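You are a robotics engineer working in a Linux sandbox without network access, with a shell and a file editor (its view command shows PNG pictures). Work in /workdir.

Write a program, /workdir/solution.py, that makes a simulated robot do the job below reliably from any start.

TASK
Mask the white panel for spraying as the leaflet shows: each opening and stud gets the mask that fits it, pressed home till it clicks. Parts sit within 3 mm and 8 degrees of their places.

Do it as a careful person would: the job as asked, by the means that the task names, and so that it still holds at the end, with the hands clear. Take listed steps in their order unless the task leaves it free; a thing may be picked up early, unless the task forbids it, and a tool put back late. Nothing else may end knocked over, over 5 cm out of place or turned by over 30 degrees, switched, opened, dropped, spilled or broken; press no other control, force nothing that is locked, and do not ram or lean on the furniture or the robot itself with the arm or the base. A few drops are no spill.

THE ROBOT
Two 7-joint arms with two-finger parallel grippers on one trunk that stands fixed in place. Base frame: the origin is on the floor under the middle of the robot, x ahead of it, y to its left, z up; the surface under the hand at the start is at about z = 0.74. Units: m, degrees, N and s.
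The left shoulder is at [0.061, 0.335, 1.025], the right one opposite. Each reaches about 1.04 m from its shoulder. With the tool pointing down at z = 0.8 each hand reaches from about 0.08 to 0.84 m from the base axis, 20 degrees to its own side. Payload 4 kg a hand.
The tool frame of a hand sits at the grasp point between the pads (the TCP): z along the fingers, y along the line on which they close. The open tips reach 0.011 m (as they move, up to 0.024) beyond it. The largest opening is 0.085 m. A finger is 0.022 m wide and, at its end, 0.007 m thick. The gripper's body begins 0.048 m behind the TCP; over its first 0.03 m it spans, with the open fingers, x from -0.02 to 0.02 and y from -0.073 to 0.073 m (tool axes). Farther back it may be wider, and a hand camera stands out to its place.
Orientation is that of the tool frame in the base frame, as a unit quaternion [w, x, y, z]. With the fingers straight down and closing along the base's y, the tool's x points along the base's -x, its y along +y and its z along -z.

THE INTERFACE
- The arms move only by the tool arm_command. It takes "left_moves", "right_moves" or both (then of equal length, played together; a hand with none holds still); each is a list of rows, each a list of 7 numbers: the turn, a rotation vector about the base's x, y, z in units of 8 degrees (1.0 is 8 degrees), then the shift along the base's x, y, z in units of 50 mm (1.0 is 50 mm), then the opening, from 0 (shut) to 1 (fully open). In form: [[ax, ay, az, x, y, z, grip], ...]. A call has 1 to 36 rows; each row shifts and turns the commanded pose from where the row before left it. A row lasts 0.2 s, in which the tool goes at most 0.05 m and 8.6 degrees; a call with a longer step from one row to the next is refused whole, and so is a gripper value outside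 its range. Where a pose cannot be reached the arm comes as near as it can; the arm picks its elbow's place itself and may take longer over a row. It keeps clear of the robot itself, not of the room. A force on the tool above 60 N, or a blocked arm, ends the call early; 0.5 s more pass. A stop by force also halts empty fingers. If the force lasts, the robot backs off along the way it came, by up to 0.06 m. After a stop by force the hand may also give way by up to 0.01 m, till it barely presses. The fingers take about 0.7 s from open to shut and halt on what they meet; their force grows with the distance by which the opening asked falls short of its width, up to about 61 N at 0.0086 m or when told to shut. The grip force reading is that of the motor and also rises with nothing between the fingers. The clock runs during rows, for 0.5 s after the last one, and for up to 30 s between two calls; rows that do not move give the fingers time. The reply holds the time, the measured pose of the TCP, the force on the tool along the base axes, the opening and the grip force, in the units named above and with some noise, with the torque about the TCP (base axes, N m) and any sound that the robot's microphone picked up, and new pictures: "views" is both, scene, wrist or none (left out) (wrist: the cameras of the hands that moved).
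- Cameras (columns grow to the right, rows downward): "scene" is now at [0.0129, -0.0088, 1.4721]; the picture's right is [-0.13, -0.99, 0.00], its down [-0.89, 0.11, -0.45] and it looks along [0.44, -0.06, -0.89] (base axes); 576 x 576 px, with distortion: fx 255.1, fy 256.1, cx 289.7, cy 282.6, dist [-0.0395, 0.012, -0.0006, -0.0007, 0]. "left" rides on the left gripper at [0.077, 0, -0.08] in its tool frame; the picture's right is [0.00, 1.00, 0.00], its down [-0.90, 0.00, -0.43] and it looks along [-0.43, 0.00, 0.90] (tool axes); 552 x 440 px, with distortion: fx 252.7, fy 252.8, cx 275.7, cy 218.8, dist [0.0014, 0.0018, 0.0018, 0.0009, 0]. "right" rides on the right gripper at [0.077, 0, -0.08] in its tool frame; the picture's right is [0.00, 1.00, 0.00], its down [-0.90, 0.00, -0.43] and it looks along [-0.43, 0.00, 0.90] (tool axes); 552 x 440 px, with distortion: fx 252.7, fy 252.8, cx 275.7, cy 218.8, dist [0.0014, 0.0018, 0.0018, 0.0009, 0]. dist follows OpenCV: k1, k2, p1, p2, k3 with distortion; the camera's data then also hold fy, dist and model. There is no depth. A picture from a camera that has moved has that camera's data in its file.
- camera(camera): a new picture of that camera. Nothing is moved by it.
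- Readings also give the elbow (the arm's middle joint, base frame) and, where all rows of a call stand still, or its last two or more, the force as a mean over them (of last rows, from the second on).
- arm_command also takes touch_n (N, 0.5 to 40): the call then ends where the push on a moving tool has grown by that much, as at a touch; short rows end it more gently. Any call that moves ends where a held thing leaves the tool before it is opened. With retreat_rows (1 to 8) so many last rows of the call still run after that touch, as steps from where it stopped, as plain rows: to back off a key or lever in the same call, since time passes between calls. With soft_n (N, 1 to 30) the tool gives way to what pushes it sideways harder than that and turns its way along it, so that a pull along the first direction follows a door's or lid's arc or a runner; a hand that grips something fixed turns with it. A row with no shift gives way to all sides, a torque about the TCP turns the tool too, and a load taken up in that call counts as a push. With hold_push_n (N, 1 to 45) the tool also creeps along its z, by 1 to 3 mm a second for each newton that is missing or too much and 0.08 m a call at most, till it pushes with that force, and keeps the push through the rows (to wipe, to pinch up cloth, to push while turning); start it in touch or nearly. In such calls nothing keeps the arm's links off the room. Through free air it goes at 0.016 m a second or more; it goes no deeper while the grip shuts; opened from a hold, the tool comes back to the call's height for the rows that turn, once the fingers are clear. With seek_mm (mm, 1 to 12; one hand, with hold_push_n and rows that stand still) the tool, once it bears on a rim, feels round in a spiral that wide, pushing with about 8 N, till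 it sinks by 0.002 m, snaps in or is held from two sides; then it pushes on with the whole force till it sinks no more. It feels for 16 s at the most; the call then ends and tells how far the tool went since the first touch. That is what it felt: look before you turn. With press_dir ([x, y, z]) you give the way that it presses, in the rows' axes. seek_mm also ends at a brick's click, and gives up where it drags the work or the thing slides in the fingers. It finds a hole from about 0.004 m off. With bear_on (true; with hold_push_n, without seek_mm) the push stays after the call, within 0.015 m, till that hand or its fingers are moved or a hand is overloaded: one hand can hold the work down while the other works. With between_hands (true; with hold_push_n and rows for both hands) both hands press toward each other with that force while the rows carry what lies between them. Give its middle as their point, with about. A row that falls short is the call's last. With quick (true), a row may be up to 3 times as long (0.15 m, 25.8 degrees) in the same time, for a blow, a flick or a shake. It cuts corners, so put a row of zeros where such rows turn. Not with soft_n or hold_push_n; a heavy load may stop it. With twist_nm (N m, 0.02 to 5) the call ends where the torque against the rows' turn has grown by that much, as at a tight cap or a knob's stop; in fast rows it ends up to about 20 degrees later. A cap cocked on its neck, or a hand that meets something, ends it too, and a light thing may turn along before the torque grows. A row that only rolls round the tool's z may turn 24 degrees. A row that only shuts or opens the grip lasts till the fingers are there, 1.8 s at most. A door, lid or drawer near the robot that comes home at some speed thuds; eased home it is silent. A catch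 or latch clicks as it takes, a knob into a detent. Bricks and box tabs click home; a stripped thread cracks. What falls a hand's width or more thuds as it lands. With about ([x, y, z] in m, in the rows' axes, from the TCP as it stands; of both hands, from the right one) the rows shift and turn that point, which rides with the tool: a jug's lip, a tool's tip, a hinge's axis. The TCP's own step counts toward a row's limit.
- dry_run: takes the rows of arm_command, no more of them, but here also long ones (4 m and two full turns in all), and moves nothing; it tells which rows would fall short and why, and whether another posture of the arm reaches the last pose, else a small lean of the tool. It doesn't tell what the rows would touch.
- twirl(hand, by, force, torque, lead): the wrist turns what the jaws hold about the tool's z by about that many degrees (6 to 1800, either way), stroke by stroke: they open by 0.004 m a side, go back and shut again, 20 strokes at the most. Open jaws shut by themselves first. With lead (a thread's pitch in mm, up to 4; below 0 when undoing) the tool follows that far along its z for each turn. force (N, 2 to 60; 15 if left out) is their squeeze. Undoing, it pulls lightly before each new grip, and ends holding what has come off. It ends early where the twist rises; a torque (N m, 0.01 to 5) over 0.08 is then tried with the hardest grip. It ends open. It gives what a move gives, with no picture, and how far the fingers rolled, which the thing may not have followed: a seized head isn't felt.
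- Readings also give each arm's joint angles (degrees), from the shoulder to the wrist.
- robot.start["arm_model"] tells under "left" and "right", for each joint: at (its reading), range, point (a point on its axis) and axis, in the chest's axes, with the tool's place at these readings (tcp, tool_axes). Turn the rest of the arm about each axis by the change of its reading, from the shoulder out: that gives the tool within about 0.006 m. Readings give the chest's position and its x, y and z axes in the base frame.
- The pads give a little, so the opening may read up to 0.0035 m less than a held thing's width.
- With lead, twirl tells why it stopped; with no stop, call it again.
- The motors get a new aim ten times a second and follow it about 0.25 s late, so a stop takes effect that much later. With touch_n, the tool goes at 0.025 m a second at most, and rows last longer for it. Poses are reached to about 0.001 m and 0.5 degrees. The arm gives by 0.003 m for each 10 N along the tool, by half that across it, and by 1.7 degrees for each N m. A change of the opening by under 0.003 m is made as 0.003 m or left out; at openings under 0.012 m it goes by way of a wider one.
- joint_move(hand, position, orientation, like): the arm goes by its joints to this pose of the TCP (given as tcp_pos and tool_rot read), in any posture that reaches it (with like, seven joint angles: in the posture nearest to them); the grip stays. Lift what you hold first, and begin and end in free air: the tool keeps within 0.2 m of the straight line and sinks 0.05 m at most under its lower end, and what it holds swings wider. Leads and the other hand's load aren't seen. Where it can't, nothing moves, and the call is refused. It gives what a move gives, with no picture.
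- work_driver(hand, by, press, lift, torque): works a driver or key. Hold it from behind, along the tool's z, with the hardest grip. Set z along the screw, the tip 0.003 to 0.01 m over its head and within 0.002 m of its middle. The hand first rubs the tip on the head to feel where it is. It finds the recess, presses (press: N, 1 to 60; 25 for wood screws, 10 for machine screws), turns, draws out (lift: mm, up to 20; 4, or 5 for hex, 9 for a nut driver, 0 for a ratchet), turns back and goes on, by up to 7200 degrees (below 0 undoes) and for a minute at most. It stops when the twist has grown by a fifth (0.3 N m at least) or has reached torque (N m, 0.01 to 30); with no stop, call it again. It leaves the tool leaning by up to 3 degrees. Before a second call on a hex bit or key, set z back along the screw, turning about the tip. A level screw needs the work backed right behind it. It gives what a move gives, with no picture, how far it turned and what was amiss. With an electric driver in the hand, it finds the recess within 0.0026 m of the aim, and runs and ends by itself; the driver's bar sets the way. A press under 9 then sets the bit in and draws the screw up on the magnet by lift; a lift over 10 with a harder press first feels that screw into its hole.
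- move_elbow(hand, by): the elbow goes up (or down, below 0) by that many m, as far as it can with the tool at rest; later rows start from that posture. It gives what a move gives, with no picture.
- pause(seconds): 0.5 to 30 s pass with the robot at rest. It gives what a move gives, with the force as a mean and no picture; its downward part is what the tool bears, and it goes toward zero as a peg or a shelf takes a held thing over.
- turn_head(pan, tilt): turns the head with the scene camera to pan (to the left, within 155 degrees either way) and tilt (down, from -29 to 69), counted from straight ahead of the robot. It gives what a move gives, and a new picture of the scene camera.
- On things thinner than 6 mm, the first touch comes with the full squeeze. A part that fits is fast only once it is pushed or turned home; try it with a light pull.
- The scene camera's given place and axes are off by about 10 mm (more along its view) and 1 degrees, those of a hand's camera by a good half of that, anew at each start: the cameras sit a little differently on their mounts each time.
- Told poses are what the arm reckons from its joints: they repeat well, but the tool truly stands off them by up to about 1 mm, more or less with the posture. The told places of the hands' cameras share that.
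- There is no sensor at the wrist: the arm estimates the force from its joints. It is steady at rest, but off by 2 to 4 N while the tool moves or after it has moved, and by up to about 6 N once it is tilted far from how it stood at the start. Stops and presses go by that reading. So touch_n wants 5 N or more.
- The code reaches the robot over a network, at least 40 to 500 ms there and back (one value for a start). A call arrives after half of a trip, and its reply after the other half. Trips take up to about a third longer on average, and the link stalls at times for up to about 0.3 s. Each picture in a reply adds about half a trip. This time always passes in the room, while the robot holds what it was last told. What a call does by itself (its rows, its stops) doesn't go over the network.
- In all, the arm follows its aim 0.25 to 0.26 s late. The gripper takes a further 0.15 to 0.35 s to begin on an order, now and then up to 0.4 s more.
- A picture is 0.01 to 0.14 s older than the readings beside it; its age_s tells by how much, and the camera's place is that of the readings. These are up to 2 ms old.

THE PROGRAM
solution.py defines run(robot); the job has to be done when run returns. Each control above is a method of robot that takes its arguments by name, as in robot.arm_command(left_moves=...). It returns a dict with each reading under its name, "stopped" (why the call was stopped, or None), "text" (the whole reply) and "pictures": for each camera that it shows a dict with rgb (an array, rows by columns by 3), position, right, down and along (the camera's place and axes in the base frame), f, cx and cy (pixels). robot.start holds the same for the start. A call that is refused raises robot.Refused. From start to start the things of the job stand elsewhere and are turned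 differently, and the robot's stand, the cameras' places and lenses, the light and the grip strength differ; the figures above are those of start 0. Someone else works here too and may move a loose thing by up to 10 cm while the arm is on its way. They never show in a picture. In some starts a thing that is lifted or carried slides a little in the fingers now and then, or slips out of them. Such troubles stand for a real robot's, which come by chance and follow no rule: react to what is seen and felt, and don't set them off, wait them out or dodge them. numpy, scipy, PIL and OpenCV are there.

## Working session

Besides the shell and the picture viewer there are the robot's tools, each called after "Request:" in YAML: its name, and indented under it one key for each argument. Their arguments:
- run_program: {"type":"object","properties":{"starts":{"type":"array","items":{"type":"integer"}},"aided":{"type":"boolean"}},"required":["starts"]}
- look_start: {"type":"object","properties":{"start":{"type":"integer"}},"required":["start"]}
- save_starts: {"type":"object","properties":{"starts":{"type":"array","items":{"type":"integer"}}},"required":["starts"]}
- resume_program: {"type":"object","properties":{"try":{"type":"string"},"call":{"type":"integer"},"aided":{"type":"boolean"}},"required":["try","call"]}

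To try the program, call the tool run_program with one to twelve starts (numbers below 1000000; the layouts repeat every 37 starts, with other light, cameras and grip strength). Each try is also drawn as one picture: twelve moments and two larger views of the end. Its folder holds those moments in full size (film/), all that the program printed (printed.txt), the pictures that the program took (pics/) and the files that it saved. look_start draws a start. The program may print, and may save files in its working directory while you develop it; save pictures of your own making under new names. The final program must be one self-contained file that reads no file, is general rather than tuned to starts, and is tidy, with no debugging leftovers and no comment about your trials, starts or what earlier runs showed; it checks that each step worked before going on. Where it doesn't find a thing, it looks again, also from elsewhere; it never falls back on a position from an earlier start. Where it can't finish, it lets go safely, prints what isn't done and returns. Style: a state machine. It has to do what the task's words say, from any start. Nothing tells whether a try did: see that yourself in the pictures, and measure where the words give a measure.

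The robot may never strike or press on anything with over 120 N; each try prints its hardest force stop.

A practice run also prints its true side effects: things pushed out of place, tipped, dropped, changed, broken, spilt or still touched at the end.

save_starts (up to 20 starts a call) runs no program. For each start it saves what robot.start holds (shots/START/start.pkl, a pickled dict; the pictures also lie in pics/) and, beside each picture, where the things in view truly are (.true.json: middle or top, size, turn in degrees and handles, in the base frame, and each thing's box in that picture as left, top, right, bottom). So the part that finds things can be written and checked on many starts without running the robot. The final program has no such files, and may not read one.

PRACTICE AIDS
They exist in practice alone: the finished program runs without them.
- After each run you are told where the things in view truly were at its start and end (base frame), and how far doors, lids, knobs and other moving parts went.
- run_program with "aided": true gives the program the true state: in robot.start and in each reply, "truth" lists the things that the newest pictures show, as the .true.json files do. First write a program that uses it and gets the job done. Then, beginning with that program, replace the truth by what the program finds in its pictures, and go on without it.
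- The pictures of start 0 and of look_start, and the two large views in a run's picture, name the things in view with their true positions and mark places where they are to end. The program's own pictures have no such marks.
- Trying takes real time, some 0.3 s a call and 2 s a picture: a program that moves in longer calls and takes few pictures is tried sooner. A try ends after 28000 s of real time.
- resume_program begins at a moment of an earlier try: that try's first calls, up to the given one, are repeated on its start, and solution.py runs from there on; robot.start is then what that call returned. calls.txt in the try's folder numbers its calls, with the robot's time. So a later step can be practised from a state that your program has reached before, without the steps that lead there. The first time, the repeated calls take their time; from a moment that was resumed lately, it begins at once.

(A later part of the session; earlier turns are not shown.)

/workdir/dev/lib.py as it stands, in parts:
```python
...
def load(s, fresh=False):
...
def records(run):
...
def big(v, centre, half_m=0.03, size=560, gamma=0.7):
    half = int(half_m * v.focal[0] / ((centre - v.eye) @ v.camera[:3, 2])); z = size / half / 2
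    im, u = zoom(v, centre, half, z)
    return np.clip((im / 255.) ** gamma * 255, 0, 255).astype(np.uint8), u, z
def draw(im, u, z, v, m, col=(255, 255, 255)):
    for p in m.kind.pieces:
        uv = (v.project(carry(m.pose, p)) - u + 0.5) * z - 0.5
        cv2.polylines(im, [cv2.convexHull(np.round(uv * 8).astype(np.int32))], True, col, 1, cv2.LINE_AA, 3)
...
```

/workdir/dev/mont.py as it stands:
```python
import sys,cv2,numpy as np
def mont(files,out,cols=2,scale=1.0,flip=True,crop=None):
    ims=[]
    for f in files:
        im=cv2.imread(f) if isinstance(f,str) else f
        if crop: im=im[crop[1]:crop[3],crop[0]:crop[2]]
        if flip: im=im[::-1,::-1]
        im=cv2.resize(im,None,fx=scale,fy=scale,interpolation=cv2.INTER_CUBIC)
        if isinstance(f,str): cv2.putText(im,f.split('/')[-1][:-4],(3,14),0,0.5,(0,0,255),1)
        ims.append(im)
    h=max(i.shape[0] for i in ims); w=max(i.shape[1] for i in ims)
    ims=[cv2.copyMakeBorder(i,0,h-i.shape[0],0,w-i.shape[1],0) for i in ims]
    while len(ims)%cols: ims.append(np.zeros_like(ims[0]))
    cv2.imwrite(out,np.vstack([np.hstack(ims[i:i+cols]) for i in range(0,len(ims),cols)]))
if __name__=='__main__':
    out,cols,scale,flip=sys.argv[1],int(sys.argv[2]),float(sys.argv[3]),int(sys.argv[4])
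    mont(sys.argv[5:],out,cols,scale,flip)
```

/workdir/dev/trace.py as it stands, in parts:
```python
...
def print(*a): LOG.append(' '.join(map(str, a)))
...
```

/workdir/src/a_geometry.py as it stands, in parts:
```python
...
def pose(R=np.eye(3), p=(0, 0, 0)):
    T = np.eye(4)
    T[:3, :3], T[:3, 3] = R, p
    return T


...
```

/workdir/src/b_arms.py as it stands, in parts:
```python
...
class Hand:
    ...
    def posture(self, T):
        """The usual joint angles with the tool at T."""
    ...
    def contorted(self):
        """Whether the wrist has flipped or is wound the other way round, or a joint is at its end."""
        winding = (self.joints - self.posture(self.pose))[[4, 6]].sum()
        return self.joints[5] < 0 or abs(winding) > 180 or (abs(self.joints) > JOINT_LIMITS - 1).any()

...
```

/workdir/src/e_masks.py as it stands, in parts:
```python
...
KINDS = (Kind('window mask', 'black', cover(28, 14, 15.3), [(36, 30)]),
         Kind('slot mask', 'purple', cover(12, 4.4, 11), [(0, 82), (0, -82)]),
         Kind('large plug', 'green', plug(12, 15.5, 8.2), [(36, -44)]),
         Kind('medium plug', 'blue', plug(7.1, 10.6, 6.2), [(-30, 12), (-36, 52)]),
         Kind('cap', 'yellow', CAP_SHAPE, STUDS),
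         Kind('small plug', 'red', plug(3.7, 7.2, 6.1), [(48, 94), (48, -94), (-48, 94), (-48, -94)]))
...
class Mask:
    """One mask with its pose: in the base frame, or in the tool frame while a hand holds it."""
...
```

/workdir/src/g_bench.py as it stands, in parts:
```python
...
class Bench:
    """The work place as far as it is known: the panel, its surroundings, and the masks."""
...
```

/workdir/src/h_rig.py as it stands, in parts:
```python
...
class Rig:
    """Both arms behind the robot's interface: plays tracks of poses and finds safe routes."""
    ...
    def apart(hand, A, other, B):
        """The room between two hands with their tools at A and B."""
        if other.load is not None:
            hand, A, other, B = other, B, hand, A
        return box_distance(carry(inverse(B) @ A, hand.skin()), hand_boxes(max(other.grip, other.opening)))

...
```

Request:
save_starts:
  starts: [75,76,78,79,80,81,82,83,85,86,87,90,92,93,111,114,121,125,126,165]

```text
shots/75: start.pkl, pics/000_scene.true.json, pics/000_right.true.json, pics/000_left.true.json
shots/76: start.pkl, pics/000_scene.true.json, pics/000_right.true.json, pics/000_left.true.json
shots/78: start.pkl, pics/000_scene.true.json, pics/000_right.true.json, pics/000_left.true.json
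shots/79: start.pkl, pics/000_scene.true.json, pics/000_right.true.json, pics/000_left.true.json
shots/80: start.pkl, pics/000_scene.true.json, pics/000_right.true.json, pics/000_left.true.json
shots/81: start.pkl, pics/000_scene.true.json, pics/000_right.true.json, pics/000_left.true.json
shots/82: start.pkl, pics/000_scene.true.json, pics/000_right.true.json, pics/000_left.true.json
shots/83: start.pkl, pics/000_scene.true.json, pics/000_right.true.json, pics/000_left.true.json
shots/85: start.pkl, pics/000_scene.true.json, pics/000_right.true.json, pics/000_left.true.json
shots/86: start.pkl, pics/000_scene.true.json, pics/000_right.true.json, pics/000_left.true.json
shots/87: start.pkl, pics/000_scene.true.json, pics/000_right.true.json, pics/000_left.true.json
shots/90: start.pkl, pics/000_scene.true.json, pics/000_right.true.json, pics/000_left.true.json
shots/92: start.pkl, pics/000_scene.true.json, pics/000_right.true.json, pics/000_left.true.json
shots/93: start.pkl, pics/000_scene.true.json, pics/000_right.true.json, pics/000_left.true.json
shots/111: start.pkl, pics/000_scene.true.json, pics/000_right.true.json, pics/000_left.true.json
shots/114: start.pkl, pics/000_scene.true.json, pics/000_right.true.json, pics/000_left.true.json
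shots/121: start.pkl, pics/000_scene.true.json, pics/000_right.true.json, pics/000_left.true.json
shots/125: start.pkl, pics/000_scene.true.json, pics/000_right.true.json, pics/000_left.true.json
shots/126: start.pkl, pics/000_scene.true.json, pics/000_right.true.json, pics/000_left.true.json
shots/165: start.pkl, pics/000_scene.true.json, pics/000_right.true.json, pics/000_left.true.json
```

```bash
cd /workdir; python3 - <<'E'
import sys; sys.path.insert(0,'dev')
from lib import *
from scipy.ndimage import median_filter
rows=[]
for s in sorted(map(int,os.listdir('shots'))):
    st=pickle.load(open(f'shots/{s}/start.pkl','rb'))
    class R: start=st
    rig=Rig(R,Bench()); a,b=rig.hands
    for h in rig.hands:
        if h.contorted() or abs(h.joints-h.posture(h.pose))[:5].max()>70: print(s,h.name,h.pose[:3,3].round(2),h.joints.round(),h.contorted())
        im=st['pictures'][h.name]['rgb'].astype(float); g=im[...,1]
        pad=im[400:430,150:400].reshape(-1,3)
        top=im[im.min(2)>np.percentile(im.min(2),97)]
        w=np.median(top,0) if len(top) else np.full(3,255.)
        grain=np.median(abs(g-cv2.blur(g,(3,3))))
        rows.append((s,h.name,w.mean(),w[0]/w[2],w[1]*2/(w[0]+w[2]),grain, rig.apart(a,a.pose,b,b.pose)))
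for k,n in ((2,'bright'),(3,'r/b'),(4,'g'),(5,'grain'),(6,'apart')):
    o=sorted(rows,key=lambda r:r[k]); print(n,[(r[0],r[1][0],round(r[k],2)) for r in o[:6]+o[-6:]])
    q=[r[k] for r in rows if r[0]<20]; print('   0-19:',round(min(q),2),round(max(q),2))
E
```

```text
17 left [0.45 0.31 1.08] [  48.   14.   59.   90.  -12.   83. -168.] True
37 right [ 0.54 -0.4   1.02] [  30.   38.   71.   81.  -35.   86. -140.] True
42 left [0.46 0.29 1.04] [133. -46.  80.  94.  46.  94. 127.] False
43 left [0.48 0.26 1.06] [140. -46.  83.  88.  46.  96. 127.] False
51 right [ 0.43 -0.33  1.05] [122. -38.  82.  97.  38.  89. 138.] False
54 left [0.49 0.39 1.05] [  27.   22.   52.   85.  -18.   81. -155.] True
74 right [ 0.5  -0.38  1.03] [  28.   24.   52.   88.  -20.   77. -154.] True
81 left [0.52 0.35 1.01] [  37.   33.   66.   86.  -30.   81. -150.] True
88 right [ 0.53 -0.41  1.05] [  23.   30.   56.   77.  -25.   86. -148.] True
91 left [0.49 0.47 1.01] [  19.   27.   57.   89.  -23.   76. -139.] False
111 right [ 0.54 -0.4   1.03] [  24.   31.   56.   79.  -26.   83. -149.] True
128 left [0.48 0.4  1.04] [  24.   20.   47.   88.  -15.   78. -155.] True
165 left [0.54 0.52 1.02] [   2.   33.   44.   72.  -22.   83. -140.] False
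bright [(0, 'l', np.float64(134.0)), (84, 'l', np.float64(160.33)), (79, 'l', np.float64(171.33)), (77, 'r', np.float64(183.33)), (5, 'l', np.float64(184.33)), (43, 'l', np.float64(195.0)), (9, 'r', np.float64(255.0)), (12, 'l', np.float64(255.0)), (52, 'r', np.float64(255.0)), (53, 'r', np.float64(255.0)), (55, 'l', np.float64(255.0)), (75, 'r', np.float64(255.0))]
   0-19: 134.0 255.0
r/b [(125, 'r', np.float64(0.79)), (18, 'r', np.float64(0.84)), (19, 'r', np.float64(0.84)), (114, 'r', np.float64(0.87)), (3, 'r', np.float64(0.88)), (82, 'r', np.float64(0.88)), (2, 'l', np.float64(1.02)), (89, 'l', np.float64(1.04)), (111, 'l', np.float64(1.05)), (17, 'r', np.float64(1.06)), (81, 'l', np.float64(1.07)), (54, 'l', np.float64(1.09))]
   0-19: 0.84 1.06
g [(38, 'l', np.float64(0.98)), (3, 'l', np.float64(0.98)), (14, 'r', np.float64(0.98)), (12, 'r', np.float64(0.98)), (17, 'r', np.float64(0.98)), (91, 'r', np.float64(0.98)), (10, 'r', np.float64(1.02)), (84, 'r', np.float64(1.02)), (78, 'l', np.float64(1.02)), (92, 'r', np.float64(1.03)), (79, 'r', np.float64(1.03)), (0, 'r', np.float64(1.04))]
   0-19: 0.98 1.04
grain [(44, 'l', np.float64(0.56)), (56, 'r', np.float64(0.56)), (14, 'r', np.float64(0.56)), (19, 'l', np.float64(0.56)), (40, 'r', np.float64(0.56)), (46, 'r', np.float64(0.56)), (15, 'r', np.float64(1.56)), (79, 'l', np.float64(1.56)), (87, 'l', np.float64(1.56)), (10, 'r', np.float64(1.56)), (14, 'l', np.float64(1.56)), (42, 'l', np.float64(1.67))]
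   0-19: 0.56 1.56
apart [(6, 'l', 0.15), (6, 'r', 0.15), (85, 'l', 0.16), (85, 'r', 0.16), (77, 'l', 0.16), (77, 'r', 0.16), (111, 'l', 0.41), (111, 'r', 0.41), (165, 'l', 0.41), (165, 'r', 0.41), (91, 'l', 0.42), (91, 'r', 0.42)]
   0-19: 0.15 0.33
```

Request:
run_program:
  starts: [17,37,42,43,51,165,125,81]
  aided: true

```text
start 17: the program ran to its end; ended at 1220 s after 590 calls; force stops 0; side effects: none; picture: runs/030_start17/film.png
truly, at the start (base frame, m): window mask middle [0.501, 0.425, 0.755], turned -27.0 degrees; slot mask middle [0.392, 0.404, 0.748], turned -135.0 degrees; slot mask middle [0.609, 0.251, 0.748], turned 172.0 degrees; large masking plug middle [0.454, -0.05, 0.757], turned 85.0 degrees; medium masking plug middle [0.441, -0.223, 0.749], turned 74.0 degrees; medium masking plug middle [0.52, -0.047, 0.749], turned -136.0 degrees; masking cap middle [0.4, -0.081, 0.746], turned 44.0 degrees; masking cap middle [0.48, 0.005, 0.746], turned -94.0 degrees; masking cap middle [0.43, -0.1, 0.746], turned -116.0 degrees; small masking plug middle [0.398, 0.144, 0.747], turned -82.0 degrees; small masking plug middle [0.416, 0.336, 0.747], turned -71.0 degrees; small masking plug middle [0.449, 0.087, 0.747], turned 98.0 degrees; small masking plug middle [0.397, 0.273, 0.747], turned -95.0 degrees; sample cover middle [0.485, 0.56, 0.755], turned 0.0 degrees
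truly, at the end (base frame, m): window mask middle [0.611, 0.13, 0.79], turned -90.0 degrees; slot mask middle [0.575, 0.018, 0.79], turned 90.0 degrees; slot mask middle [0.575, 0.182, 0.79], turned 90.0 degrees; large masking plug middle [0.611, 0.056, 0.79], turned -109.0 degrees; medium masking plug middle [0.545, 0.112, 0.79], turned 38.0 degrees; medium masking plug middle [0.539, 0.152, 0.79], turned 152.0 degrees; masking cap middle [0.567, 0.062, 0.794], turned 21.0 degrees; masking cap middle [0.529, 0.076, 0.794], turned 170.0 degrees; masking cap middle [0.529, 0.042, 0.794], turned 83.0 degrees; small masking plug middle [0.527, 0.006, 0.79], turned -27.0 degrees; small masking plug middle [0.527, 0.194, 0.79], turned -12.0 degrees; small masking plug middle [0.623, 0.006, 0.79], turned 147.0 degrees; small masking plug middle [0.623, 0.194, 0.79], turned 14.0 degrees; air cap middle [0.49, -0.39, 0.758], turned -90.0 degrees; retaining ring middle [0.49, -0.31, 0.748], turned 90.0 degrees; sample cover middle [0.485, 0.56, 0.755], turned 0.0 degrees
truly, parts that move: brown mailer right inner wall turns from 90 (shut) to 0 (open) degrees: 0 at the start, 0 to 0 on the way, 0 at the end; brown mailer right wall top turns from 90 (shut) to 0 (open) degrees: 0 at the start, 0 to 0 on the way, 0 at the end
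END calls 590 sim 1220 real 1082 seated 13

start 37: the program ran to its end; ended at 1250 s after 606 calls; force stops 0; side effects: none; picture: runs/030_start37/film.png
truly, at the start (base frame, m): window mask middle [0.461, 0.229, 0.755], turned -7.0 degrees; slot mask middle [0.573, 0.2, 0.748], turned 142.0 degrees; slot mask middle [0.462, -0.034, 0.748], turned 155.0 degrees; large masking plug middle [0.517, -0.2, 0.757], turned -166.0 degrees; medium masking plug middle [0.481, -0.298, 0.749], turned 148.0 degrees; medium masking plug middle [0.455, -0.448, 0.749], turned -46.0 degrees; masking cap middle [0.46, -0.358, 0.746], turned 169.0 degrees; masking cap middle [0.433, -0.228, 0.746], turned -61.0 degrees; masking cap middle [0.624, -0.272, 0.76], turned 42.0 degrees; small masking plug middle [0.461, 0.048, 0.747], turned -74.0 degrees; small masking plug middle [0.687, 0.24, 0.747], turned 166.0 degrees; small masking plug middle [0.498, -0.08, 0.747], turned 177.0 degrees; small masking plug middle [0.441, -0.134, 0.747], turned -179.0 degrees; retaining ring middle [0.54, -0.51, 0.748], turned 90.0 degrees; clogged nozzle middle [0.65, -0.537, 0.762], turned 90.0 degrees; air cap middle [0.54, -0.59, 0.758], turned -90.0 degrees
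truly, at the end (base frame, m): window mask middle [0.661, -0.07, 0.79], turned 90.0 degrees; slot mask middle [0.625, -0.182, 0.79], turned 90.0 degrees; slot mask middle [0.625, -0.018, 0.79], turned -90.0 degrees; large masking plug middle [0.661, -0.144, 0.79], turned 161.0 degrees; medium masking plug middle [0.595, -0.088, 0.79], turned -16.0 degrees; medium masking plug middle [0.589, -0.048, 0.79], turned -148.0 degrees; masking cap middle [0.579, -0.124, 0.794], turned -128.0 degrees; masking cap middle [0.617, -0.138, 0.794], turned 173.0 degrees; masking cap middle [0.579, -0.158, 0.794], turned -179.0 degrees; small masking plug middle [0.577, -0.006, 0.79], turned -64.0 degrees; small masking plug middle [0.673, -0.194, 0.79], turned 139.0 degrees; small masking plug middle [0.577, -0.194, 0.79], turned 150.0 degrees; small masking plug middle [0.673, -0.006, 0.79], turned -136.0 degrees; brown mailer right inner wall middle [0.415, 0.443, 0.741], turned to 0.0 degrees (shut 90.0, open 0.0); brown mailer right wall top middle [0.415, 0.475, 0.741], turned to 0.0 degrees (shut 90.0, open 0.0); brown mailer right outer wall middle [0.415, 0.508, 0.741], turned to -0.0 degrees (shut 90.0, open 0.0)
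truly, parts that move: brown mailer right inner wall turns from 90 (shut) to 0 (open) degrees: 0 at the start, 0 to 0 on the way, 0 at the end; brown mailer right wall top turns from 90 (shut) to 0 (open) degrees: 0 at the start, 0 to 0 on the way, 0 at the end; brown mailer right outer wall turns from 90 (shut) to 0 (open) degrees: -0 at the start, -0 to -0 on the way, -0 at the end
END calls 606 sim 1250 real 1059 seated 13

start 42: the program ran to its end; ended at 1017 s after 543 calls; force stops 1, the hardest at 60 N; side effects: none; picture: runs/030_start42/film.png
truly, at the start (base frame, m): window mask middle [0.486, 0.332, 0.755], turned 39.0 degrees; slot mask middle [0.403, 0.103, 0.748], turned 110.0 degrees; slot mask middle [0.713, 0.323, 0.748], turned 171.0 degrees; large masking plug middle [0.434, -0.267, 0.757], turned -130.0 degrees; medium masking plug middle [0.481, 0.052, 0.749], turned -57.0 degrees; medium masking plug middle [0.427, -0.102, 0.749], turned 30.0 degrees; masking cap middle [0.612, -0.148, 0.746], turned -81.0 degrees; masking cap middle [0.455, -0.021, 0.746], turned 180.0 degrees; masking cap middle [0.537, -0.158, 0.746], turned 0.0 degrees; small masking plug middle [0.479, 0.111, 0.747], turned 121.0 degrees; small masking plug middle [0.483, -0.031, 0.747], turned 137.0 degrees; small masking plug middle [0.387, 0.197, 0.747], turned -133.0 degrees; small masking plug middle [0.666, 0.207, 0.747], turned 52.0 degrees; sample cover middle [0.485, 0.46, 0.755], turned 0.0 degrees; brown mailer right inner wall middle [0.365, 0.543, 0.741], turned to 0.0 degrees (shut 90.0, open 0.0); brown mailer right wall top middle [0.365, 0.575, 0.741], turned to 0.0 degrees (shut 90.0, open 0.0)
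truly, at the end (base frame, m): window mask middle [0.611, 0.03, 0.79], turned 90.0 degrees; slot mask middle [0.575, -0.082, 0.79], turned -91.0 degrees; slot mask middle [0.575, 0.082, 0.79], turned -90.0 degrees; large masking plug middle [0.611, -0.044, 0.79], turned -156.0 degrees; medium masking plug middle [0.539, 0.052, 0.79], turned -139.0 degrees; medium masking plug middle [0.545, 0.012, 0.79], turned 42.0 degrees; masking cap middle [0.529, -0.024, 0.794], turned 81.0 degrees; masking cap middle [0.567, -0.038, 0.794], turned 128.0 degrees; masking cap middle [0.529, -0.058, 0.794], turned 129.0 degrees; small masking plug middle [0.527, 0.094, 0.79], turned 169.0 degrees; small masking plug middle [0.527, -0.094, 0.79], turned 135.0 degrees; small masking plug middle [0.623, -0.094, 0.79], turned 154.0 degrees; small masking plug middle [0.623, 0.094, 0.79], turned 175.0 degrees; sample cover middle [0.485, 0.46, 0.755], turned 0.0 degrees; retaining ring middle [0.49, -0.41, 0.748], turned 90.0 degrees; air cap middle [0.49, -0.49, 0.758], turned -90.0 degrees
truly, parts that move: brown mailer right inner wall turns from 90 (shut) to 0 (open) degrees: 0 at the start, 0 to 0 on the way, 0 at the end; brown mailer right wall top turns from 90 (shut) to 0 (open) degrees: 0 at the start, 0 to 0 on the way, 0 at the end; brown mailer right lid wing turns from 90 (shut) to 0 (open) degrees: 0 at the start, 0 to 0 on the way, 0 at the end
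END calls 543 sim 1017 real 939 seated 13

start 43: the program ran to its end; ended at 1130 s after 548 calls; force stops 0; side effects: none; picture: runs/030_start43/film.png
truly, at the start (base frame, m): window mask middle [0.728, 0.293, 0.755], turned 89.0 degrees; slot mask middle [0.421, 0.31, 0.748], turned 23.0 degrees; slot mask middle [0.458, -0.071, 0.748], turned 75.0 degrees; large masking plug middle [0.653, -0.156, 0.758], turned -113.0 degrees; medium masking plug middle [0.66, -0.069, 0.749], turned 53.0 degrees; medium masking plug middle [0.528, -0.299, 0.749], turned 11.0 degrees; masking cap middle [0.406, -0.229, 0.746], turned 0.0 degrees; masking cap middle [0.656, -0.292, 0.746], turned -129.0 degrees; masking cap middle [0.447, -0.017, 0.746], turned 171.0 degrees; small masking plug middle [0.443, 0.021, 0.747], turned -65.0 degrees; small masking plug middle [0.492, 0.29, 0.747], turned 163.0 degrees; small masking plug middle [0.394, 0.013, 0.747], turned 47.0 degrees; small masking plug middle [0.379, 0.171, 0.747], turned -76.0 degrees; retaining ring middle [0.49, -0.41, 0.748], turned 90.0 degrees; sample cover middle [0.485, 0.46, 0.755], turned 0.0 degrees; clogged nozzle middle [0.6, -0.437, 0.762], turned 90.0 degrees
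truly, at the end (base frame, m): window mask middle [0.611, 0.03, 0.79], turned 90.0 degrees; slot mask middle [0.575, -0.082, 0.79], turned -90.0 degrees; slot mask middle [0.575, 0.082, 0.79], turned 90.0 degrees; large masking plug middle [0.611, -0.044, 0.79], turned 134.0 degrees; medium masking plug middle [0.539, 0.052, 0.79], turned -136.0 degrees; medium masking plug middle [0.545, 0.012, 0.79], turned 41.0 degrees; masking cap middle [0.567, -0.038, 0.794], turned -160.0 degrees; masking cap middle [0.529, -0.058, 0.794], turned -172.0 degrees; masking cap middle [0.529, -0.024, 0.794], turned -171.0 degrees; small masking plug middle [0.623, 0.094, 0.79], turned -146.0 degrees; small masking plug middle [0.527, -0.094, 0.79], turned -130.0 degrees; small masking plug middle [0.527, 0.094, 0.79], turned 14.0 degrees; small masking plug middle [0.623, -0.094, 0.79], turned -28.0 degrees; sample cover middle [0.485, 0.46, 0.755], turned 0.0 degrees; retaining ring middle [0.49, -0.41, 0.748], turned 90.0 degrees; air cap middle [0.49, -0.49, 0.758], turned -90.0 degrees
truly, parts that move: brown mailer right inner wall turns from 90 (shut) to 0 (open) degrees: 0 at the start, 0 to 0 on the way, 0 at the end; brown mailer right wall top turns from 90 (shut) to 0 (open) degrees: 0 at the start, 0 to 0 on the way, 0 at the end; brown mailer right outer wall turns from 90 (shut) to 0 (open) degrees: -0 at the start, -0 to -0 on the way, -0 at the end
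END calls 548 sim 1130 real 1026 seated 13

start 51: the program ran to its end; ended at 1150 s after 532 calls; force stops 0; side effects: none; picture: runs/030_start51/film.png
truly, at the start (base frame, m): window mask middle [0.67, 0.125, 0.762], turned -90.0 degrees; slot mask middle [0.495, -0.002, 0.748], turned 116.0 degrees; slot mask middle [0.443, -0.007, 0.748], turned -94.0 degrees; large masking plug middle [0.724, -0.43, 0.757], turned -179.0 degrees; medium masking plug middle [0.706, -0.262, 0.749], turned 178.0 degrees; medium masking plug middle [0.45, -0.219, 0.749], turned -134.0 degrees; masking cap middle [0.62, -0.299, 0.755], turned -3.0 degrees; masking cap middle [0.502, -0.152, 0.746], turned 15.0 degrees; masking cap middle [0.474, -0.265, 0.746], turned -74.0 degrees; small masking plug middle [0.453, 0.153, 0.747], turned -37.0 degrees; small masking plug middle [0.528, -0.131, 0.747], turned -150.0 degrees; small masking plug middle [0.464, 0.231, 0.747], turned -64.0 degrees; small masking plug middle [0.514, -0.208, 0.747], turned 2.0 degrees; sample cover middle [0.535, 0.36, 0.755], turned 0.0 degrees; retaining ring middle [0.54, -0.51, 0.748], turned 90.0 degrees; air cap middle [0.54, -0.59, 0.758], turned -90.0 degrees
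truly, at the end (base frame, m): window mask middle [0.661, -0.07, 0.79], turned -90.0 degrees; slot mask middle [0.625, -0.018, 0.79], turned -90.0 degrees; slot mask middle [0.625, -0.182, 0.79], turned -90.0 degrees; large masking plug middle [0.661, -0.144, 0.79], turned 15.0 degrees; medium masking plug middle [0.595, -0.088, 0.79], turned -131.0 degrees; medium masking plug middle [0.589, -0.048, 0.79], turned 105.0 degrees; masking cap middle [0.617, -0.138, 0.794], turned 74.0 degrees; masking cap middle [0.579, -0.158, 0.794], turned -13.0 degrees; masking cap middle [0.579, -0.124, 0.794], turned -169.0 degrees; small masking plug middle [0.577, -0.194, 0.79], turned -40.0 degrees; small masking plug middle [0.673, -0.006, 0.79], turned -121.0 degrees; small masking plug middle [0.673, -0.194, 0.79], turned -57.0 degrees; small masking plug middle [0.577, -0.006, 0.79], turned -148.0 degrees; brown mailer right inner wall middle [0.415, 0.443, 0.741], turned to 0.0 degrees (shut 90.0, open 0.0); brown mailer right wall top middle [0.415, 0.475, 0.741], turned to 0.0 degrees (shut 90.0, open 0.0); brown mailer right outer wall middle [0.415, 0.508, 0.741], turned to -0.0 degrees (shut 90.0, open 0.0)
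truly, parts that move: brown mailer right inner wall turns from 90 (shut) to 0 (open) degrees: 0 at the start, 0 to 0 on the way, 0 at the end; brown mailer right wall top turns from 90 (shut) to 0 (open) degrees: 0 at the start, 0 to 0 on the way, 0 at the end; brown mailer right outer wall turns from 90 (shut) to 0 (open) degrees: -0 at the start, -0 to -0 on the way, -0 at the end
END calls 532 sim 1150 real 1023 seated 13

start 165: the program ran to its end; ended at 1060 s after 534 calls; force stops 0; side effects: none; picture: runs/030_start165/film.png
truly, at the start (base frame, m): window mask middle [0.501, 0.425, 0.755], turned -27.0 degrees; slot mask middle [0.392, 0.404, 0.748], turned -135.0 degrees; slot mask middle [0.609, 0.251, 0.748], turned 172.0 degrees; large masking plug middle [0.454, -0.05, 0.757], turned 85.0 degrees; medium masking plug middle [0.441, -0.223, 0.749], turned 74.0 degrees; medium masking plug middle [0.52, -0.047, 0.749], turned -136.0 degrees; masking cap middle [0.4, -0.081, 0.746], turned 44.0 degrees; masking cap middle [0.48, 0.005, 0.746], turned -94.0 degrees; masking cap middle [0.43, -0.1, 0.746], turned -116.0 degrees; small masking plug middle [0.398, 0.144, 0.747], turned -82.0 degrees; small masking plug middle [0.416, 0.336, 0.747], turned -71.0 degrees; small masking plug middle [0.449, 0.087, 0.747], turned 98.0 degrees; small masking plug middle [0.397, 0.273, 0.747], turned -95.0 degrees; sample cover middle [0.485, 0.56, 0.755], turned 0.0 degrees; brown mailer right lid wing middle [0.541, 0.727, 0.741], turned to 0.0 degrees (shut 90.0, open 0.0); brown mailer right back ear middle [0.452, 0.714, 0.741], turned to 0.0 degrees (shut 90.0, open 0.0)
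truly, at the end (base frame, m): window mask middle [0.611, 0.13, 0.79], turned -90.0 degrees; slot mask middle [0.575, 0.018, 0.79], turned -90.0 degrees; slot mask middle [0.575, 0.182, 0.79], turned 90.0 degrees; large masking plug middle [0.611, 0.056, 0.79], turned -77.0 degrees; medium masking plug middle [0.545, 0.112, 0.79], turned 30.0 degrees; medium masking plug middle [0.539, 0.152, 0.79], turned 174.0 degrees; masking cap middle [0.567, 0.062, 0.794], turned 39.0 degrees; masking cap middle [0.529, 0.076, 0.794], turned 128.0 degrees; masking cap middle [0.529, 0.042, 0.794], turned 169.0 degrees; small masking plug middle [0.527, 0.006, 0.79], turned -12.0 degrees; small masking plug middle [0.527, 0.194, 0.79], turned -2.0 degrees; small masking plug middle [0.623, 0.006, 0.79], turned 138.0 degrees; small masking plug middle [0.623, 0.194, 0.79], turned 28.0 degrees; air cap middle [0.49, -0.39, 0.758], turned -90.0 degrees; retaining ring middle [0.49, -0.31, 0.748], turned 90.0 degrees; sample cover middle [0.485, 0.56, 0.755], turned 0.0 degrees
truly, parts that move: brown mailer right lid wing turns from 90 (shut) to 0 (open) degrees: 0 at the start, 0 to 0 on the way, 0 at the end; brown mailer right back ear turns from 90 (shut) to 0 (open) degrees: 0 at the start, 0 to 0 on the way, 0 at the end; brown mailer right inner wall turns from 90 (shut) to 0 (open) degrees: 0 at the start, 0 to 0 on the way, 0 at the end
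END calls 534 sim 1060 real 987 seated 13

start 125: the program ran to its end; ended at 969 s after 473 calls; force stops 0; side effects: none; picture: runs/030_start125/film.png
truly, at the start (base frame, m): window mask middle [0.67, 0.125, 0.762], turned -90.0 degrees; slot mask middle [0.495, -0.002, 0.748], turned 116.0 degrees; slot mask middle [0.443, -0.007, 0.748], turned -94.0 degrees; large masking plug middle [0.724, -0.43, 0.757], turned -179.0 degrees; medium masking plug middle [0.706, -0.262, 0.749], turned 178.0 degrees; medium masking plug middle [0.45, -0.219, 0.749], turned -134.0 degrees; masking cap middle [0.62, -0.299, 0.755], turned -3.0 degrees; masking cap middle [0.502, -0.152, 0.746], turned 15.0 degrees; masking cap middle [0.474, -0.265, 0.746], turned -74.0 degrees; small masking plug middle [0.453, 0.153, 0.747], turned -37.0 degrees; small masking plug middle [0.528, -0.131, 0.747], turned -150.0 degrees; small masking plug middle [0.464, 0.231, 0.747], turned -64.0 degrees; small masking plug middle [0.514, -0.208, 0.747], turned 2.0 degrees; retaining ring middle [0.54, -0.51, 0.748], turned 90.0 degrees; sample cover middle [0.535, 0.36, 0.755], turned 0.0 degrees; air cap middle [0.54, -0.59, 0.758], turned -90.0 degrees
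truly, at the end (base frame, m): window mask middle [0.661, -0.07, 0.79], turned -90.0 degrees; slot mask middle [0.625, -0.182, 0.79], turned -90.0 degrees; slot mask middle [0.625, -0.018, 0.79], turned 90.0 degrees; large masking plug middle [0.661, -0.144, 0.79], turned 16.0 degrees; medium masking plug middle [0.595, -0.088, 0.79], turned -162.0 degrees; medium masking plug middle [0.589, -0.048, 0.79], turned 105.0 degrees; masking cap middle [0.617, -0.138, 0.794], turned 87.0 degrees; masking cap middle [0.579, -0.124, 0.794], turned 17.0 degrees; masking cap middle [0.579, -0.158, 0.794], turned 158.0 degrees; small masking plug middle [0.577, -0.006, 0.79], turned -19.0 degrees; small masking plug middle [0.577, -0.194, 0.79], turned 135.0 degrees; small masking plug middle [0.673, -0.194, 0.79], turned -29.0 degrees; small masking plug middle [0.673, -0.006, 0.79], turned 27.0 degrees; brown mailer right inner wall middle [0.415, 0.443, 0.741], turned to 0.0 degrees (shut 90.0, open 0.0); brown mailer right wall top middle [0.415, 0.475, 0.741], turned to 0.0 degrees (shut 90.0, open 0.0); brown mailer right outer wall middle [0.415, 0.508, 0.741], turned to -0.0 degrees (shut 90.0, open 0.0)
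truly, parts that move: brown mailer right inner wall turns from 90 (shut) to 0 (open) degrees: 0 at the start, 0 to 0 on the way, 0 at the end; brown mailer right wall top turns from 90 (shut) to 0 (open) degrees: 0 at the start, 0 to 0 on the way, 0 at the end; brown mailer right outer wall turns from 90 (shut) to 0 (open) degrees: -0 at the start, -0 to -0 on the way, -0 at the end
END calls 473 sim 969 real 880 seated 13

start 81: the program ran to its end; ended at 1161 s after 619 calls; force stops 0; side effects: none; picture: runs/030_start81/film.png
truly, at the start (base frame, m): window mask middle [0.722, 0.318, 0.755], turned 78.0 degrees; slot mask middle [0.659, 0.302, 0.748], turned 51.0 degrees; slot mask middle [0.707, 0.156, 0.748], turned 20.0 degrees; large masking plug middle [0.465, 0.018, 0.757], turned -179.0 degrees; medium masking plug middle [0.537, -0.032, 0.749], turned 115.0 degrees; medium masking plug middle [0.465, -0.144, 0.749], turned -106.0 degrees; masking cap middle [0.61, -0.317, 0.746], turned 106.0 degrees; masking cap middle [0.716, 0.041, 0.746], turned -65.0 degrees; masking cap middle [0.435, -0.235, 0.746], turned -167.0 degrees; small masking plug middle [0.525, 0.027, 0.747], turned -160.0 degrees; small masking plug middle [0.479, 0.243, 0.747], turned 17.0 degrees; small masking plug middle [0.593, 0.332, 0.747], turned 96.0 degrees; small masking plug middle [0.433, 0.242, 0.747], turned 124.0 degrees; sample cover middle [0.535, 0.46, 0.755], turned 0.0 degrees; brown mailer right inner wall middle [0.415, 0.543, 0.741], turned to 0.0 degrees (shut 90.0, open 0.0); brown mailer right wall top middle [0.415, 0.575, 0.741], turned to 0.0 degrees (shut 90.0, open 0.0)
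truly, at the end (base frame, m): window mask middle [0.661, 0.03, 0.79], turned 90.0 degrees; slot mask middle [0.625, 0.082, 0.79], turned 90.0 degrees; slot mask middle [0.625, -0.082, 0.79], turned -90.0 degrees; large masking plug middle [0.661, -0.044, 0.79], turned -102.0 degrees; medium masking plug middle [0.589, 0.052, 0.79], turned -162.0 degrees; medium masking plug middle [0.595, 0.012, 0.79], turned -134.0 degrees; masking cap middle [0.617, -0.038, 0.794], turned -41.0 degrees; masking cap middle [0.579, -0.058, 0.794], turned 167.0 degrees; masking cap middle [0.579, -0.024, 0.794], turned -129.0 degrees; small masking plug middle [0.673, 0.094, 0.79], turned 58.0 degrees; small masking plug middle [0.577, 0.094, 0.79], turned -107.0 degrees; small masking plug middle [0.673, -0.094, 0.79], turned 136.0 degrees; small masking plug middle [0.577, -0.094, 0.79], turned 137.0 degrees; sample cover middle [0.535, 0.46, 0.755], turned 0.0 degrees; retaining ring middle [0.54, -0.41, 0.748], turned 90.0 degrees; brown mailer right inner wall middle [0.415, 0.543, 0.741], turned to 0.0 degrees (shut 90.0, open 0.0)
truly, parts that move: brown mailer right inner wall turns from 90 (shut) to 0 (open) degrees: 0 at the start, 0 to 0 on the way, 0 at the end; brown mailer right wall top turns from 90 (shut) to 0 (open) degrees: 0 at the start, 0 to 0 on the way, 0 at the end; brown mailer right front ear turns from 90 (shut) to 0 (open) degrees: -0 at the start, -0 to -0 on the way, -0 at the end; brown mailer right outer wall turns from 90 (shut) to 0 (open) degrees: -0 at the start, -0 to -0 on the way, -0 at the end; brown mailer right back ear turns from 90 (shut) to 0 (open) degrees: 0 at the start, 0 to 0 on the way, 0 at the end
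END calls 619 sim 1161 real 1035 seated 13
```

```bash
cd /workdir; python3 dev/odd.py 030 | grep -v "found\|LOCATE\|RECOVER\|SURVEY" | awk '/^\[/{h=$0; next} /UNFLIP|text: .*out of reach/{next} {if(h!=""){print substr(h,1,110); h=""} print substr($0,1,190)}'
```

```text
== 030_start125 END calls 473 sim 969 real 880 seated 13
[365 756s] HAND_OVER left open 13.5 pitch 91
forces 34 34 22 34 22 22 22 22 22 22 8 22 22 | moves 1
== 030_start165 END calls 534 sim 1060 real 987 seated 13
[20 30s] PICK black [-74 326  16] tilt 0 left cost 0.5 lean 0 pitch 0 w 11 gap 4.0 
    stopped: stopped in row 7 (left hand): the force on the tool changed by as much as was asked; the commanded pose now lies on the row's line, as far along as th
pick: the fingers met something on their way in
[162 328s] SEAT right open 15.3 pitch 0
    stopped: stopped in row 9 (right hand): it sank and bears again, or is held from two sides; the commanded pose is now the measured one
    press 8:8.0[0.4,0.7] 7(-0,-1) o15.6 | S8:1.0[0.8,-0.3] 3(1,1) o15.6 | 22:0.4[0.7,-0.3] 22(-2,-1) o15.6 | 34:-0.6[0.1,-0.3] 34(-3,-3) o15.6* | 3:-0.7[0.4,-0.2] 2(0,-1) o15.6*
[263 553s] PICK yellow [-175 -181    7] tilt 90 right cost 1.3 lean 0 pitch 90 w 13 gap 4.0 hollow 0.43
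    hollow -0.46
[265 558s] PICK yellow [-175 -181    7] tilt 90 right cost 3.8 lean 0 pitch 90 w 13 gap 1.5 hollow 0.03
    hollow -1.19
[503 1008s] HAND_OVER left open 13.6 pitch 81
forces 22 34 34 34 22 34 34 34 22 34 22 34 22 | moves 4
== 030_start17 END calls 590 sim 1220 real 1082 seated 13
[54 121s] PICK purple [-182  304    7] tilt 97 left cost 1.8 lean 3 pitch 100 w 31 gap 4.0 
    stopped: stopped in row 8 (left hand): the force on the tool changed by as much as was asked; the commanded pose now lies on the row's line, as far along as th
pick: the fingers met something on their way in
[91 190s] HAND_OVER left open 29.7 pitch 100
    stopped: stopped in row 18 (left hand): the held thing left the tool; the commanded pose is now the measured one
hand over: stopped in row 18 (left hand): the held thing left the tool; the commanded pose is now the measured one
[505 1062s] SEAT right open 12.1 pitch 10
forces 22 22 34 34 22 22 22 34 22 34 22 22 22 | moves 4
== 030_start37 END calls 606 sim 1250 real 1059 seated 13
[33 77s] SEAT left open 30.5 pitch 10
    stopped: stopped in row 9 (left hand): it sank and bears again, or is held from two sides; the commanded pose is now the measured one
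    press 8:5.0[-0.2,-0.3] 7(-2,1) o31.9 | S8:-0.2[1.4,-0.1] 2(-0,-1) o31.9 | 22:-1.7[1.3,0.2] 23(-2,2) o31.9* | 3:-1.7[1.5,0.1] 2(-1,-0) o31.9*
[125 290s] SEAT right open 11.5 pitch 0
    stopped: stopped in row 5 (right hand): the held thing left the tool; the commanded pose is now the measured one
seat: stopped in row 5 (right hand): the held thing left the tool; the commanded pose is now the measured one
[199 440s] PICK green [-108 -101   17] tilt 0 right cost 0.0 lean 0 pitch 0 w 17 gap 4.0 
pick: the large plug is not where it was
[345 729s] SEAT left open 10.1 pitch 10
    press 8:12.9[-0.1,-0.1] 6(-1,2) o12.5 | 8:1.0[1.1,0.2] 4(-1,1) o12.5 | 22:-0.1[0.3,0.5] 21(-5,4) o12.5* | 3:-0.1[0.4,0.4] 2(-0,-2) o12.5*
[439 915s] HAND_OVER right open 13.7 pitch 90
    stopped: stopped in row 13 (right hand): the held thing left the tool; the commanded pose is now the measured one
hand over: stopped in row 13 (right hand): the held thing left the tool; the commanded pose is now the measured one
[498 1034s] PICK red [ 62 340   8] tilt 92 left cost 1.4 lean 2 pitch 90 w 14 gap 4.0 
forces 22 22 34 22 22 22 22 22 34 22 22 22 22 | moves 3
== 030_start42 END calls 543 sim 1017 real 939 seated 13
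[332 659s] SEAT right open 10.3 pitch 0
    press 8:12.4[-0.3,0.9] 9(-0,-1) o12.5 | 8:0.9[1.0,-0.8] 10(-0,1) o12.5 | 22:-0.8[1.6,-0.7] 24(-2,-1) o12.5 | 34:-2.0[0.9,-0.6] 37(-4,-1) o12.5* | 3:-2.1[1.1,-0.4] 5(1,2) o12.5*
[477 906s] PICK red [ 91 206   7] tilt 92 left cost 3.2 lean 16 pitch 84 w 15 gap 2.5 MOVE 
    stopped: stopped in row 3 (left hand): the force on the tool passed its limit at 60 N (the readings are from after the stop); the commanded pose is now the mea
pick: the small plug slipped as it was lifted
forces 22 34 22 34 22 22 22 22 34 8 22 8 22 | moves 5
== 030_start43 END calls 548 sim 1130 real 1026 seated 13
[51 107s] PICK purple [-117  -72    8] tilt 96 right cost 1.7 lean 4 pitch 100 w 31 gap 4.0 
    stopped: stopped in row 7 (right hand): the force on the tool changed by as much as was asked; the commanded pose now lies on the row's line, as far along as t
pick: the fingers met something on their way in
[404 863s] PICK red [-181   13    7] tilt 92 right cost 1.4 lean 2 pitch 90 w 14 gap 4.0 
    stopped: stopped in row 6 (right hand): the held thing left the tool; the commanded pose is now the measured one
pick: the small plug slipped as it was lifted
[476 999s] HAND_OVER left open 13.5 pitch 90
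forces 34 22 34 22 22 22 22 22 22 8 8 22 22 | moves 3
== 030_start51 END calls 532 sim 1150 real 1023 seated 13
[33 71s] SEAT left open 30.5 pitch 10
    stopped: stopped in row 9 (left hand): it sank and bears again, or is held from two sides; the commanded pose is now the measured one
    press 8:4.9[-0.2,0.4] 7(-2,2) o31.9 | S8:-0.1[0.9,-0.2] 2(1,0) o31.9 | 22:-1.9[1.0,-0.2] 21(-2,1) o31.9* | 3:-2.0[1.1,-0.1] 1(4,-0) o31.9*
[199 468s] PICK blue [  81 -162   10] tilt 100 right cost 1.6 lean 10 pitch 90 w 21 gap 4.0 
    stopped: stopped in row 6 (right hand): the held thing left the tool; the commanded pose is now the measured one
pick: the medium plug slipped as it was lifted
[321 714s] HAND_OVER right open 9.5 pitch 90
forces 22 34 22 34 22 22 22 22 22 22 22 22 22 | moves 2
== 030_start81 END calls 619 sim 1161 real 1035 seated 13
[203 413s] SEAT left open 11.6 pitch 2
    stopped: stopped in row 9 (left hand): it sank and bears again, or is held from two sides; the commanded pose is now the measured one
    press 8:8.3[-0.3,-0.5] 6(-0,1) o12.2 | S8:1.2[1.6,1.0] 1(-0,-1) o11.9 | 22:0.1[1.3,1.1] 22(-2,1) o11.9 | 34:-1.4[0.1,0.4] 35(-6,3) o12.2* | 3:-1.6[0.4,0.3] 2(-2,-1) o12.2*
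[348 683s] SET_DOWN left open 9.9 pitch 87
    stopped: stopped in row 21 (left hand): the held thing left the tool; the commanded pose is now the measured one
set down: stopped in row 21 (left hand): the held thing left the tool; the commanded pose is now the measured one
[405 772s] PICK red [-146  243    7] tilt 92 left cost 1.4 lean 2 pitch 90 w 14 gap 4.0 
pick: the fingers missed the small plug
[554 1038s] SEAT left open 11.6 pitch 10
    stopped: stopped in row 27 (left hand): the held thing left the tool; the commanded pose is now the measured one
seat: stopped in row 27 (left hand): the held thing left the tool; the commanded pose is now the measured one
forces 34 34 34 22 34 22 22 22 22 22 22 22 22 | moves 4
```

```bash
cd /workdir; python3 - <<'E'
import pickle, numpy as np
np.set_printoptions(precision=4, suppress=True, linewidth=200)
for run,c0,n,h in (('030_start42',477,10,'left'),('030_start165',20,6,'left'),('030_start17',54,6,'left'),('030_start43',51,6,'right')):
    print(run)
    for c,s,r in pickle.load(open(f'runs/{run}/joints.pkl','rb')):
        if c0<c<=c0+n: print(' ',c,s,r[h+'_tcp_pos'],r[h+'_contact_force'],r[h+'_opening'],r[h+'_grasp_force'])
E
grep -A4 "^\[477" runs/030_start42/log.txt | cut -c1-150;  grep -A2 "^\[20 " runs/030_start165/log.txt | cut -c1-150; grep -A2 "^\[54 " runs/030_start17/log.txt | cut -c1-150; grep -A2 "^\[51 " runs/030_start43/log.txt | cut -c1-150
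python3 - <<'E'
import sys; sys.path.insert(0,'dev')
from lib import *
ims=[]
for run,c in (('030_start42',477),('030_start165',20),('030_start17',54),('030_start43',51)):
    r=[r for r in records(run) if r['call']==c and r['state']=='pick'][0]; m=Mask(KINDS[r['mask'][0]],r['mask'][1]); v=r['views'][0]
    im,u,z=big(v,m.middle,0.05,400); draw(im,u,z,v,m); ims.append(im)
mont(ims,'/tmp/m.png',4,1,flip=False)
E
```

```text
030_start42
  478 pick [0.6519, 0.1956, 0.8332] [0.0, 0.8, 0.0] 0.0236 0.0
  480 pick [0.6605, 0.1989, 0.8042] [-1.4, 0.0, 0.5] 0.0236 0.1
  481 pick [0.6602, 0.1997, 0.8046] [-1.0, 0.2, 0.0] 0.0236 0.0
  482 pick [0.6601, 0.1994, 0.8045] [-0.5, -0.3, -0.3] 0.0236 0.0
  483 pick [0.6695, 0.2011, 0.7711] [-0.9, 1.5, 1.2] 0.0236 0.2
  484 pick [0.6701, 0.2004, 0.7715] [2.1, 1.1, 0.8] 0.0133 51.5
  485 pick [0.6687, 0.1984, 0.7737] [-2.3, -2.4, -0.4] 0.0 42.1
  486 recover [0.67, 0.2019, 0.7745] [-1.0, 1.0, -0.1] 0.0 41.7
  487 recover [0.6704, 0.2019, 0.7953] [-1.1, 0.7, -0.9] 0.0 42.0
030_start165
  21 pick [0.5018, 0.4255, 0.8429] [0.3, -0.9, 1.1] 0.0187 0.0
  23 pick [0.4987, 0.4249, 0.8132] [0.4, -0.6, 0.5] 0.0187 0.0
  24 pick [0.4994, 0.4253, 0.8125] [0.0, -0.4, 0.8] 0.0187 0.0
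  25 pick [0.4996, 0.4252, 0.8134] [-0.2, -0.6, 0.3] 0.0187 0.0
  26 pick [0.4993, 0.426, 0.7938] [0.7, -2.1, 2.2] 0.0187 0.1
030_start17
  55 pick [0.4044, 0.3905, 0.8319] [-0.9, 0.0, 0.6] 0.0387 0.0
  57 pick [0.4017, 0.3951, 0.8019] [0.5, -0.4, 2.0] 0.0387 0.1
  58 pick [0.4014, 0.3957, 0.7784] [-1.2, 0.0, 2.3] 0.0387 0.1
  59 pick [0.402, 0.3949, 0.8176] [-0.3, 0.3, -0.5] 0.0387 0.1
  60 recover [0.402, 0.3948, 0.8174] [-0.3, 0.3, -0.5] 0.0387 0.1
030_start43
  52 pick [0.4398, -0.0664, 0.8329] [-1.9, -1.1, 0.6] 0.0393 0.1
  54 pick [0.4422, -0.0672, 0.8013] [-0.8, -1.9, 0.7] 0.0393 0.1
  55 pick [0.444, -0.0677, 0.777] [-0.5, -2.6, 1.8] 0.0396 0.3
  56 pick [0.4415, -0.0669, 0.8167] [-1.3, -1.3, -0.3] 0.0393 0.0
  57 recover [0.4414, -0.0669, 0.8166] [-1.3, -1.2, -0.3] 0.0393 0.1
[477 906s] PICK red [ 91 206   7] tilt 92 left cost 3.2 lean 16 pitch 84 w 15 gap 2.5 MOVE 
    reg 50 [ 1.5 -0.1 -0.3  3.2  4.4 -1.8]
    fit 0.90 d [ 0.2  0.2 -0. ] 0.7deg terr [ 1.  -0.9 -0.2] -0
    stopped: stopped in row 3 (left hand): the force on the tool passed its limit at 60 N (the readings are from after the stop); the commanded pose i
pick: the small plug slipped as it was lifted
[20 30s] PICK black [-74 326  16] tilt 0 left cost 0.5 lean 0 pitch 0 w 11 gap 4.0 
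    reg 45 [-1.4 -0.2 -0.8  3.2  0.5 -2.7]
    fit 0.96 d [-0.6 -0.1 -0. ] 0.0deg terr [-0.5  0.7 -0. ] 0
[54 121s] PICK purple [-182  304    7] tilt 97 left cost 1.8 lean 3 pitch 100 w 31 gap 4.0 
    reg 11 [-0.7 -0.6 -0.3  2.  -1.5 -1.3]
    fit 0.92 d [-0.4  3.  -0. ] 0.7deg terr [-0.2  2.4 -0.8] 1
[51 107s] PICK purple [-117  -72    8] tilt 96 right cost 1.7 lean 4 pitch 100 w 31 gap 4.0 
    reg 135 [ 0.3 -0.1 -0.1  0.7 -1.1 -0.5]
    fit 0.94 d [-0.2  0.1 -0. ] 0.6deg terr [-0.6 -0.1 -0.7] 0
```

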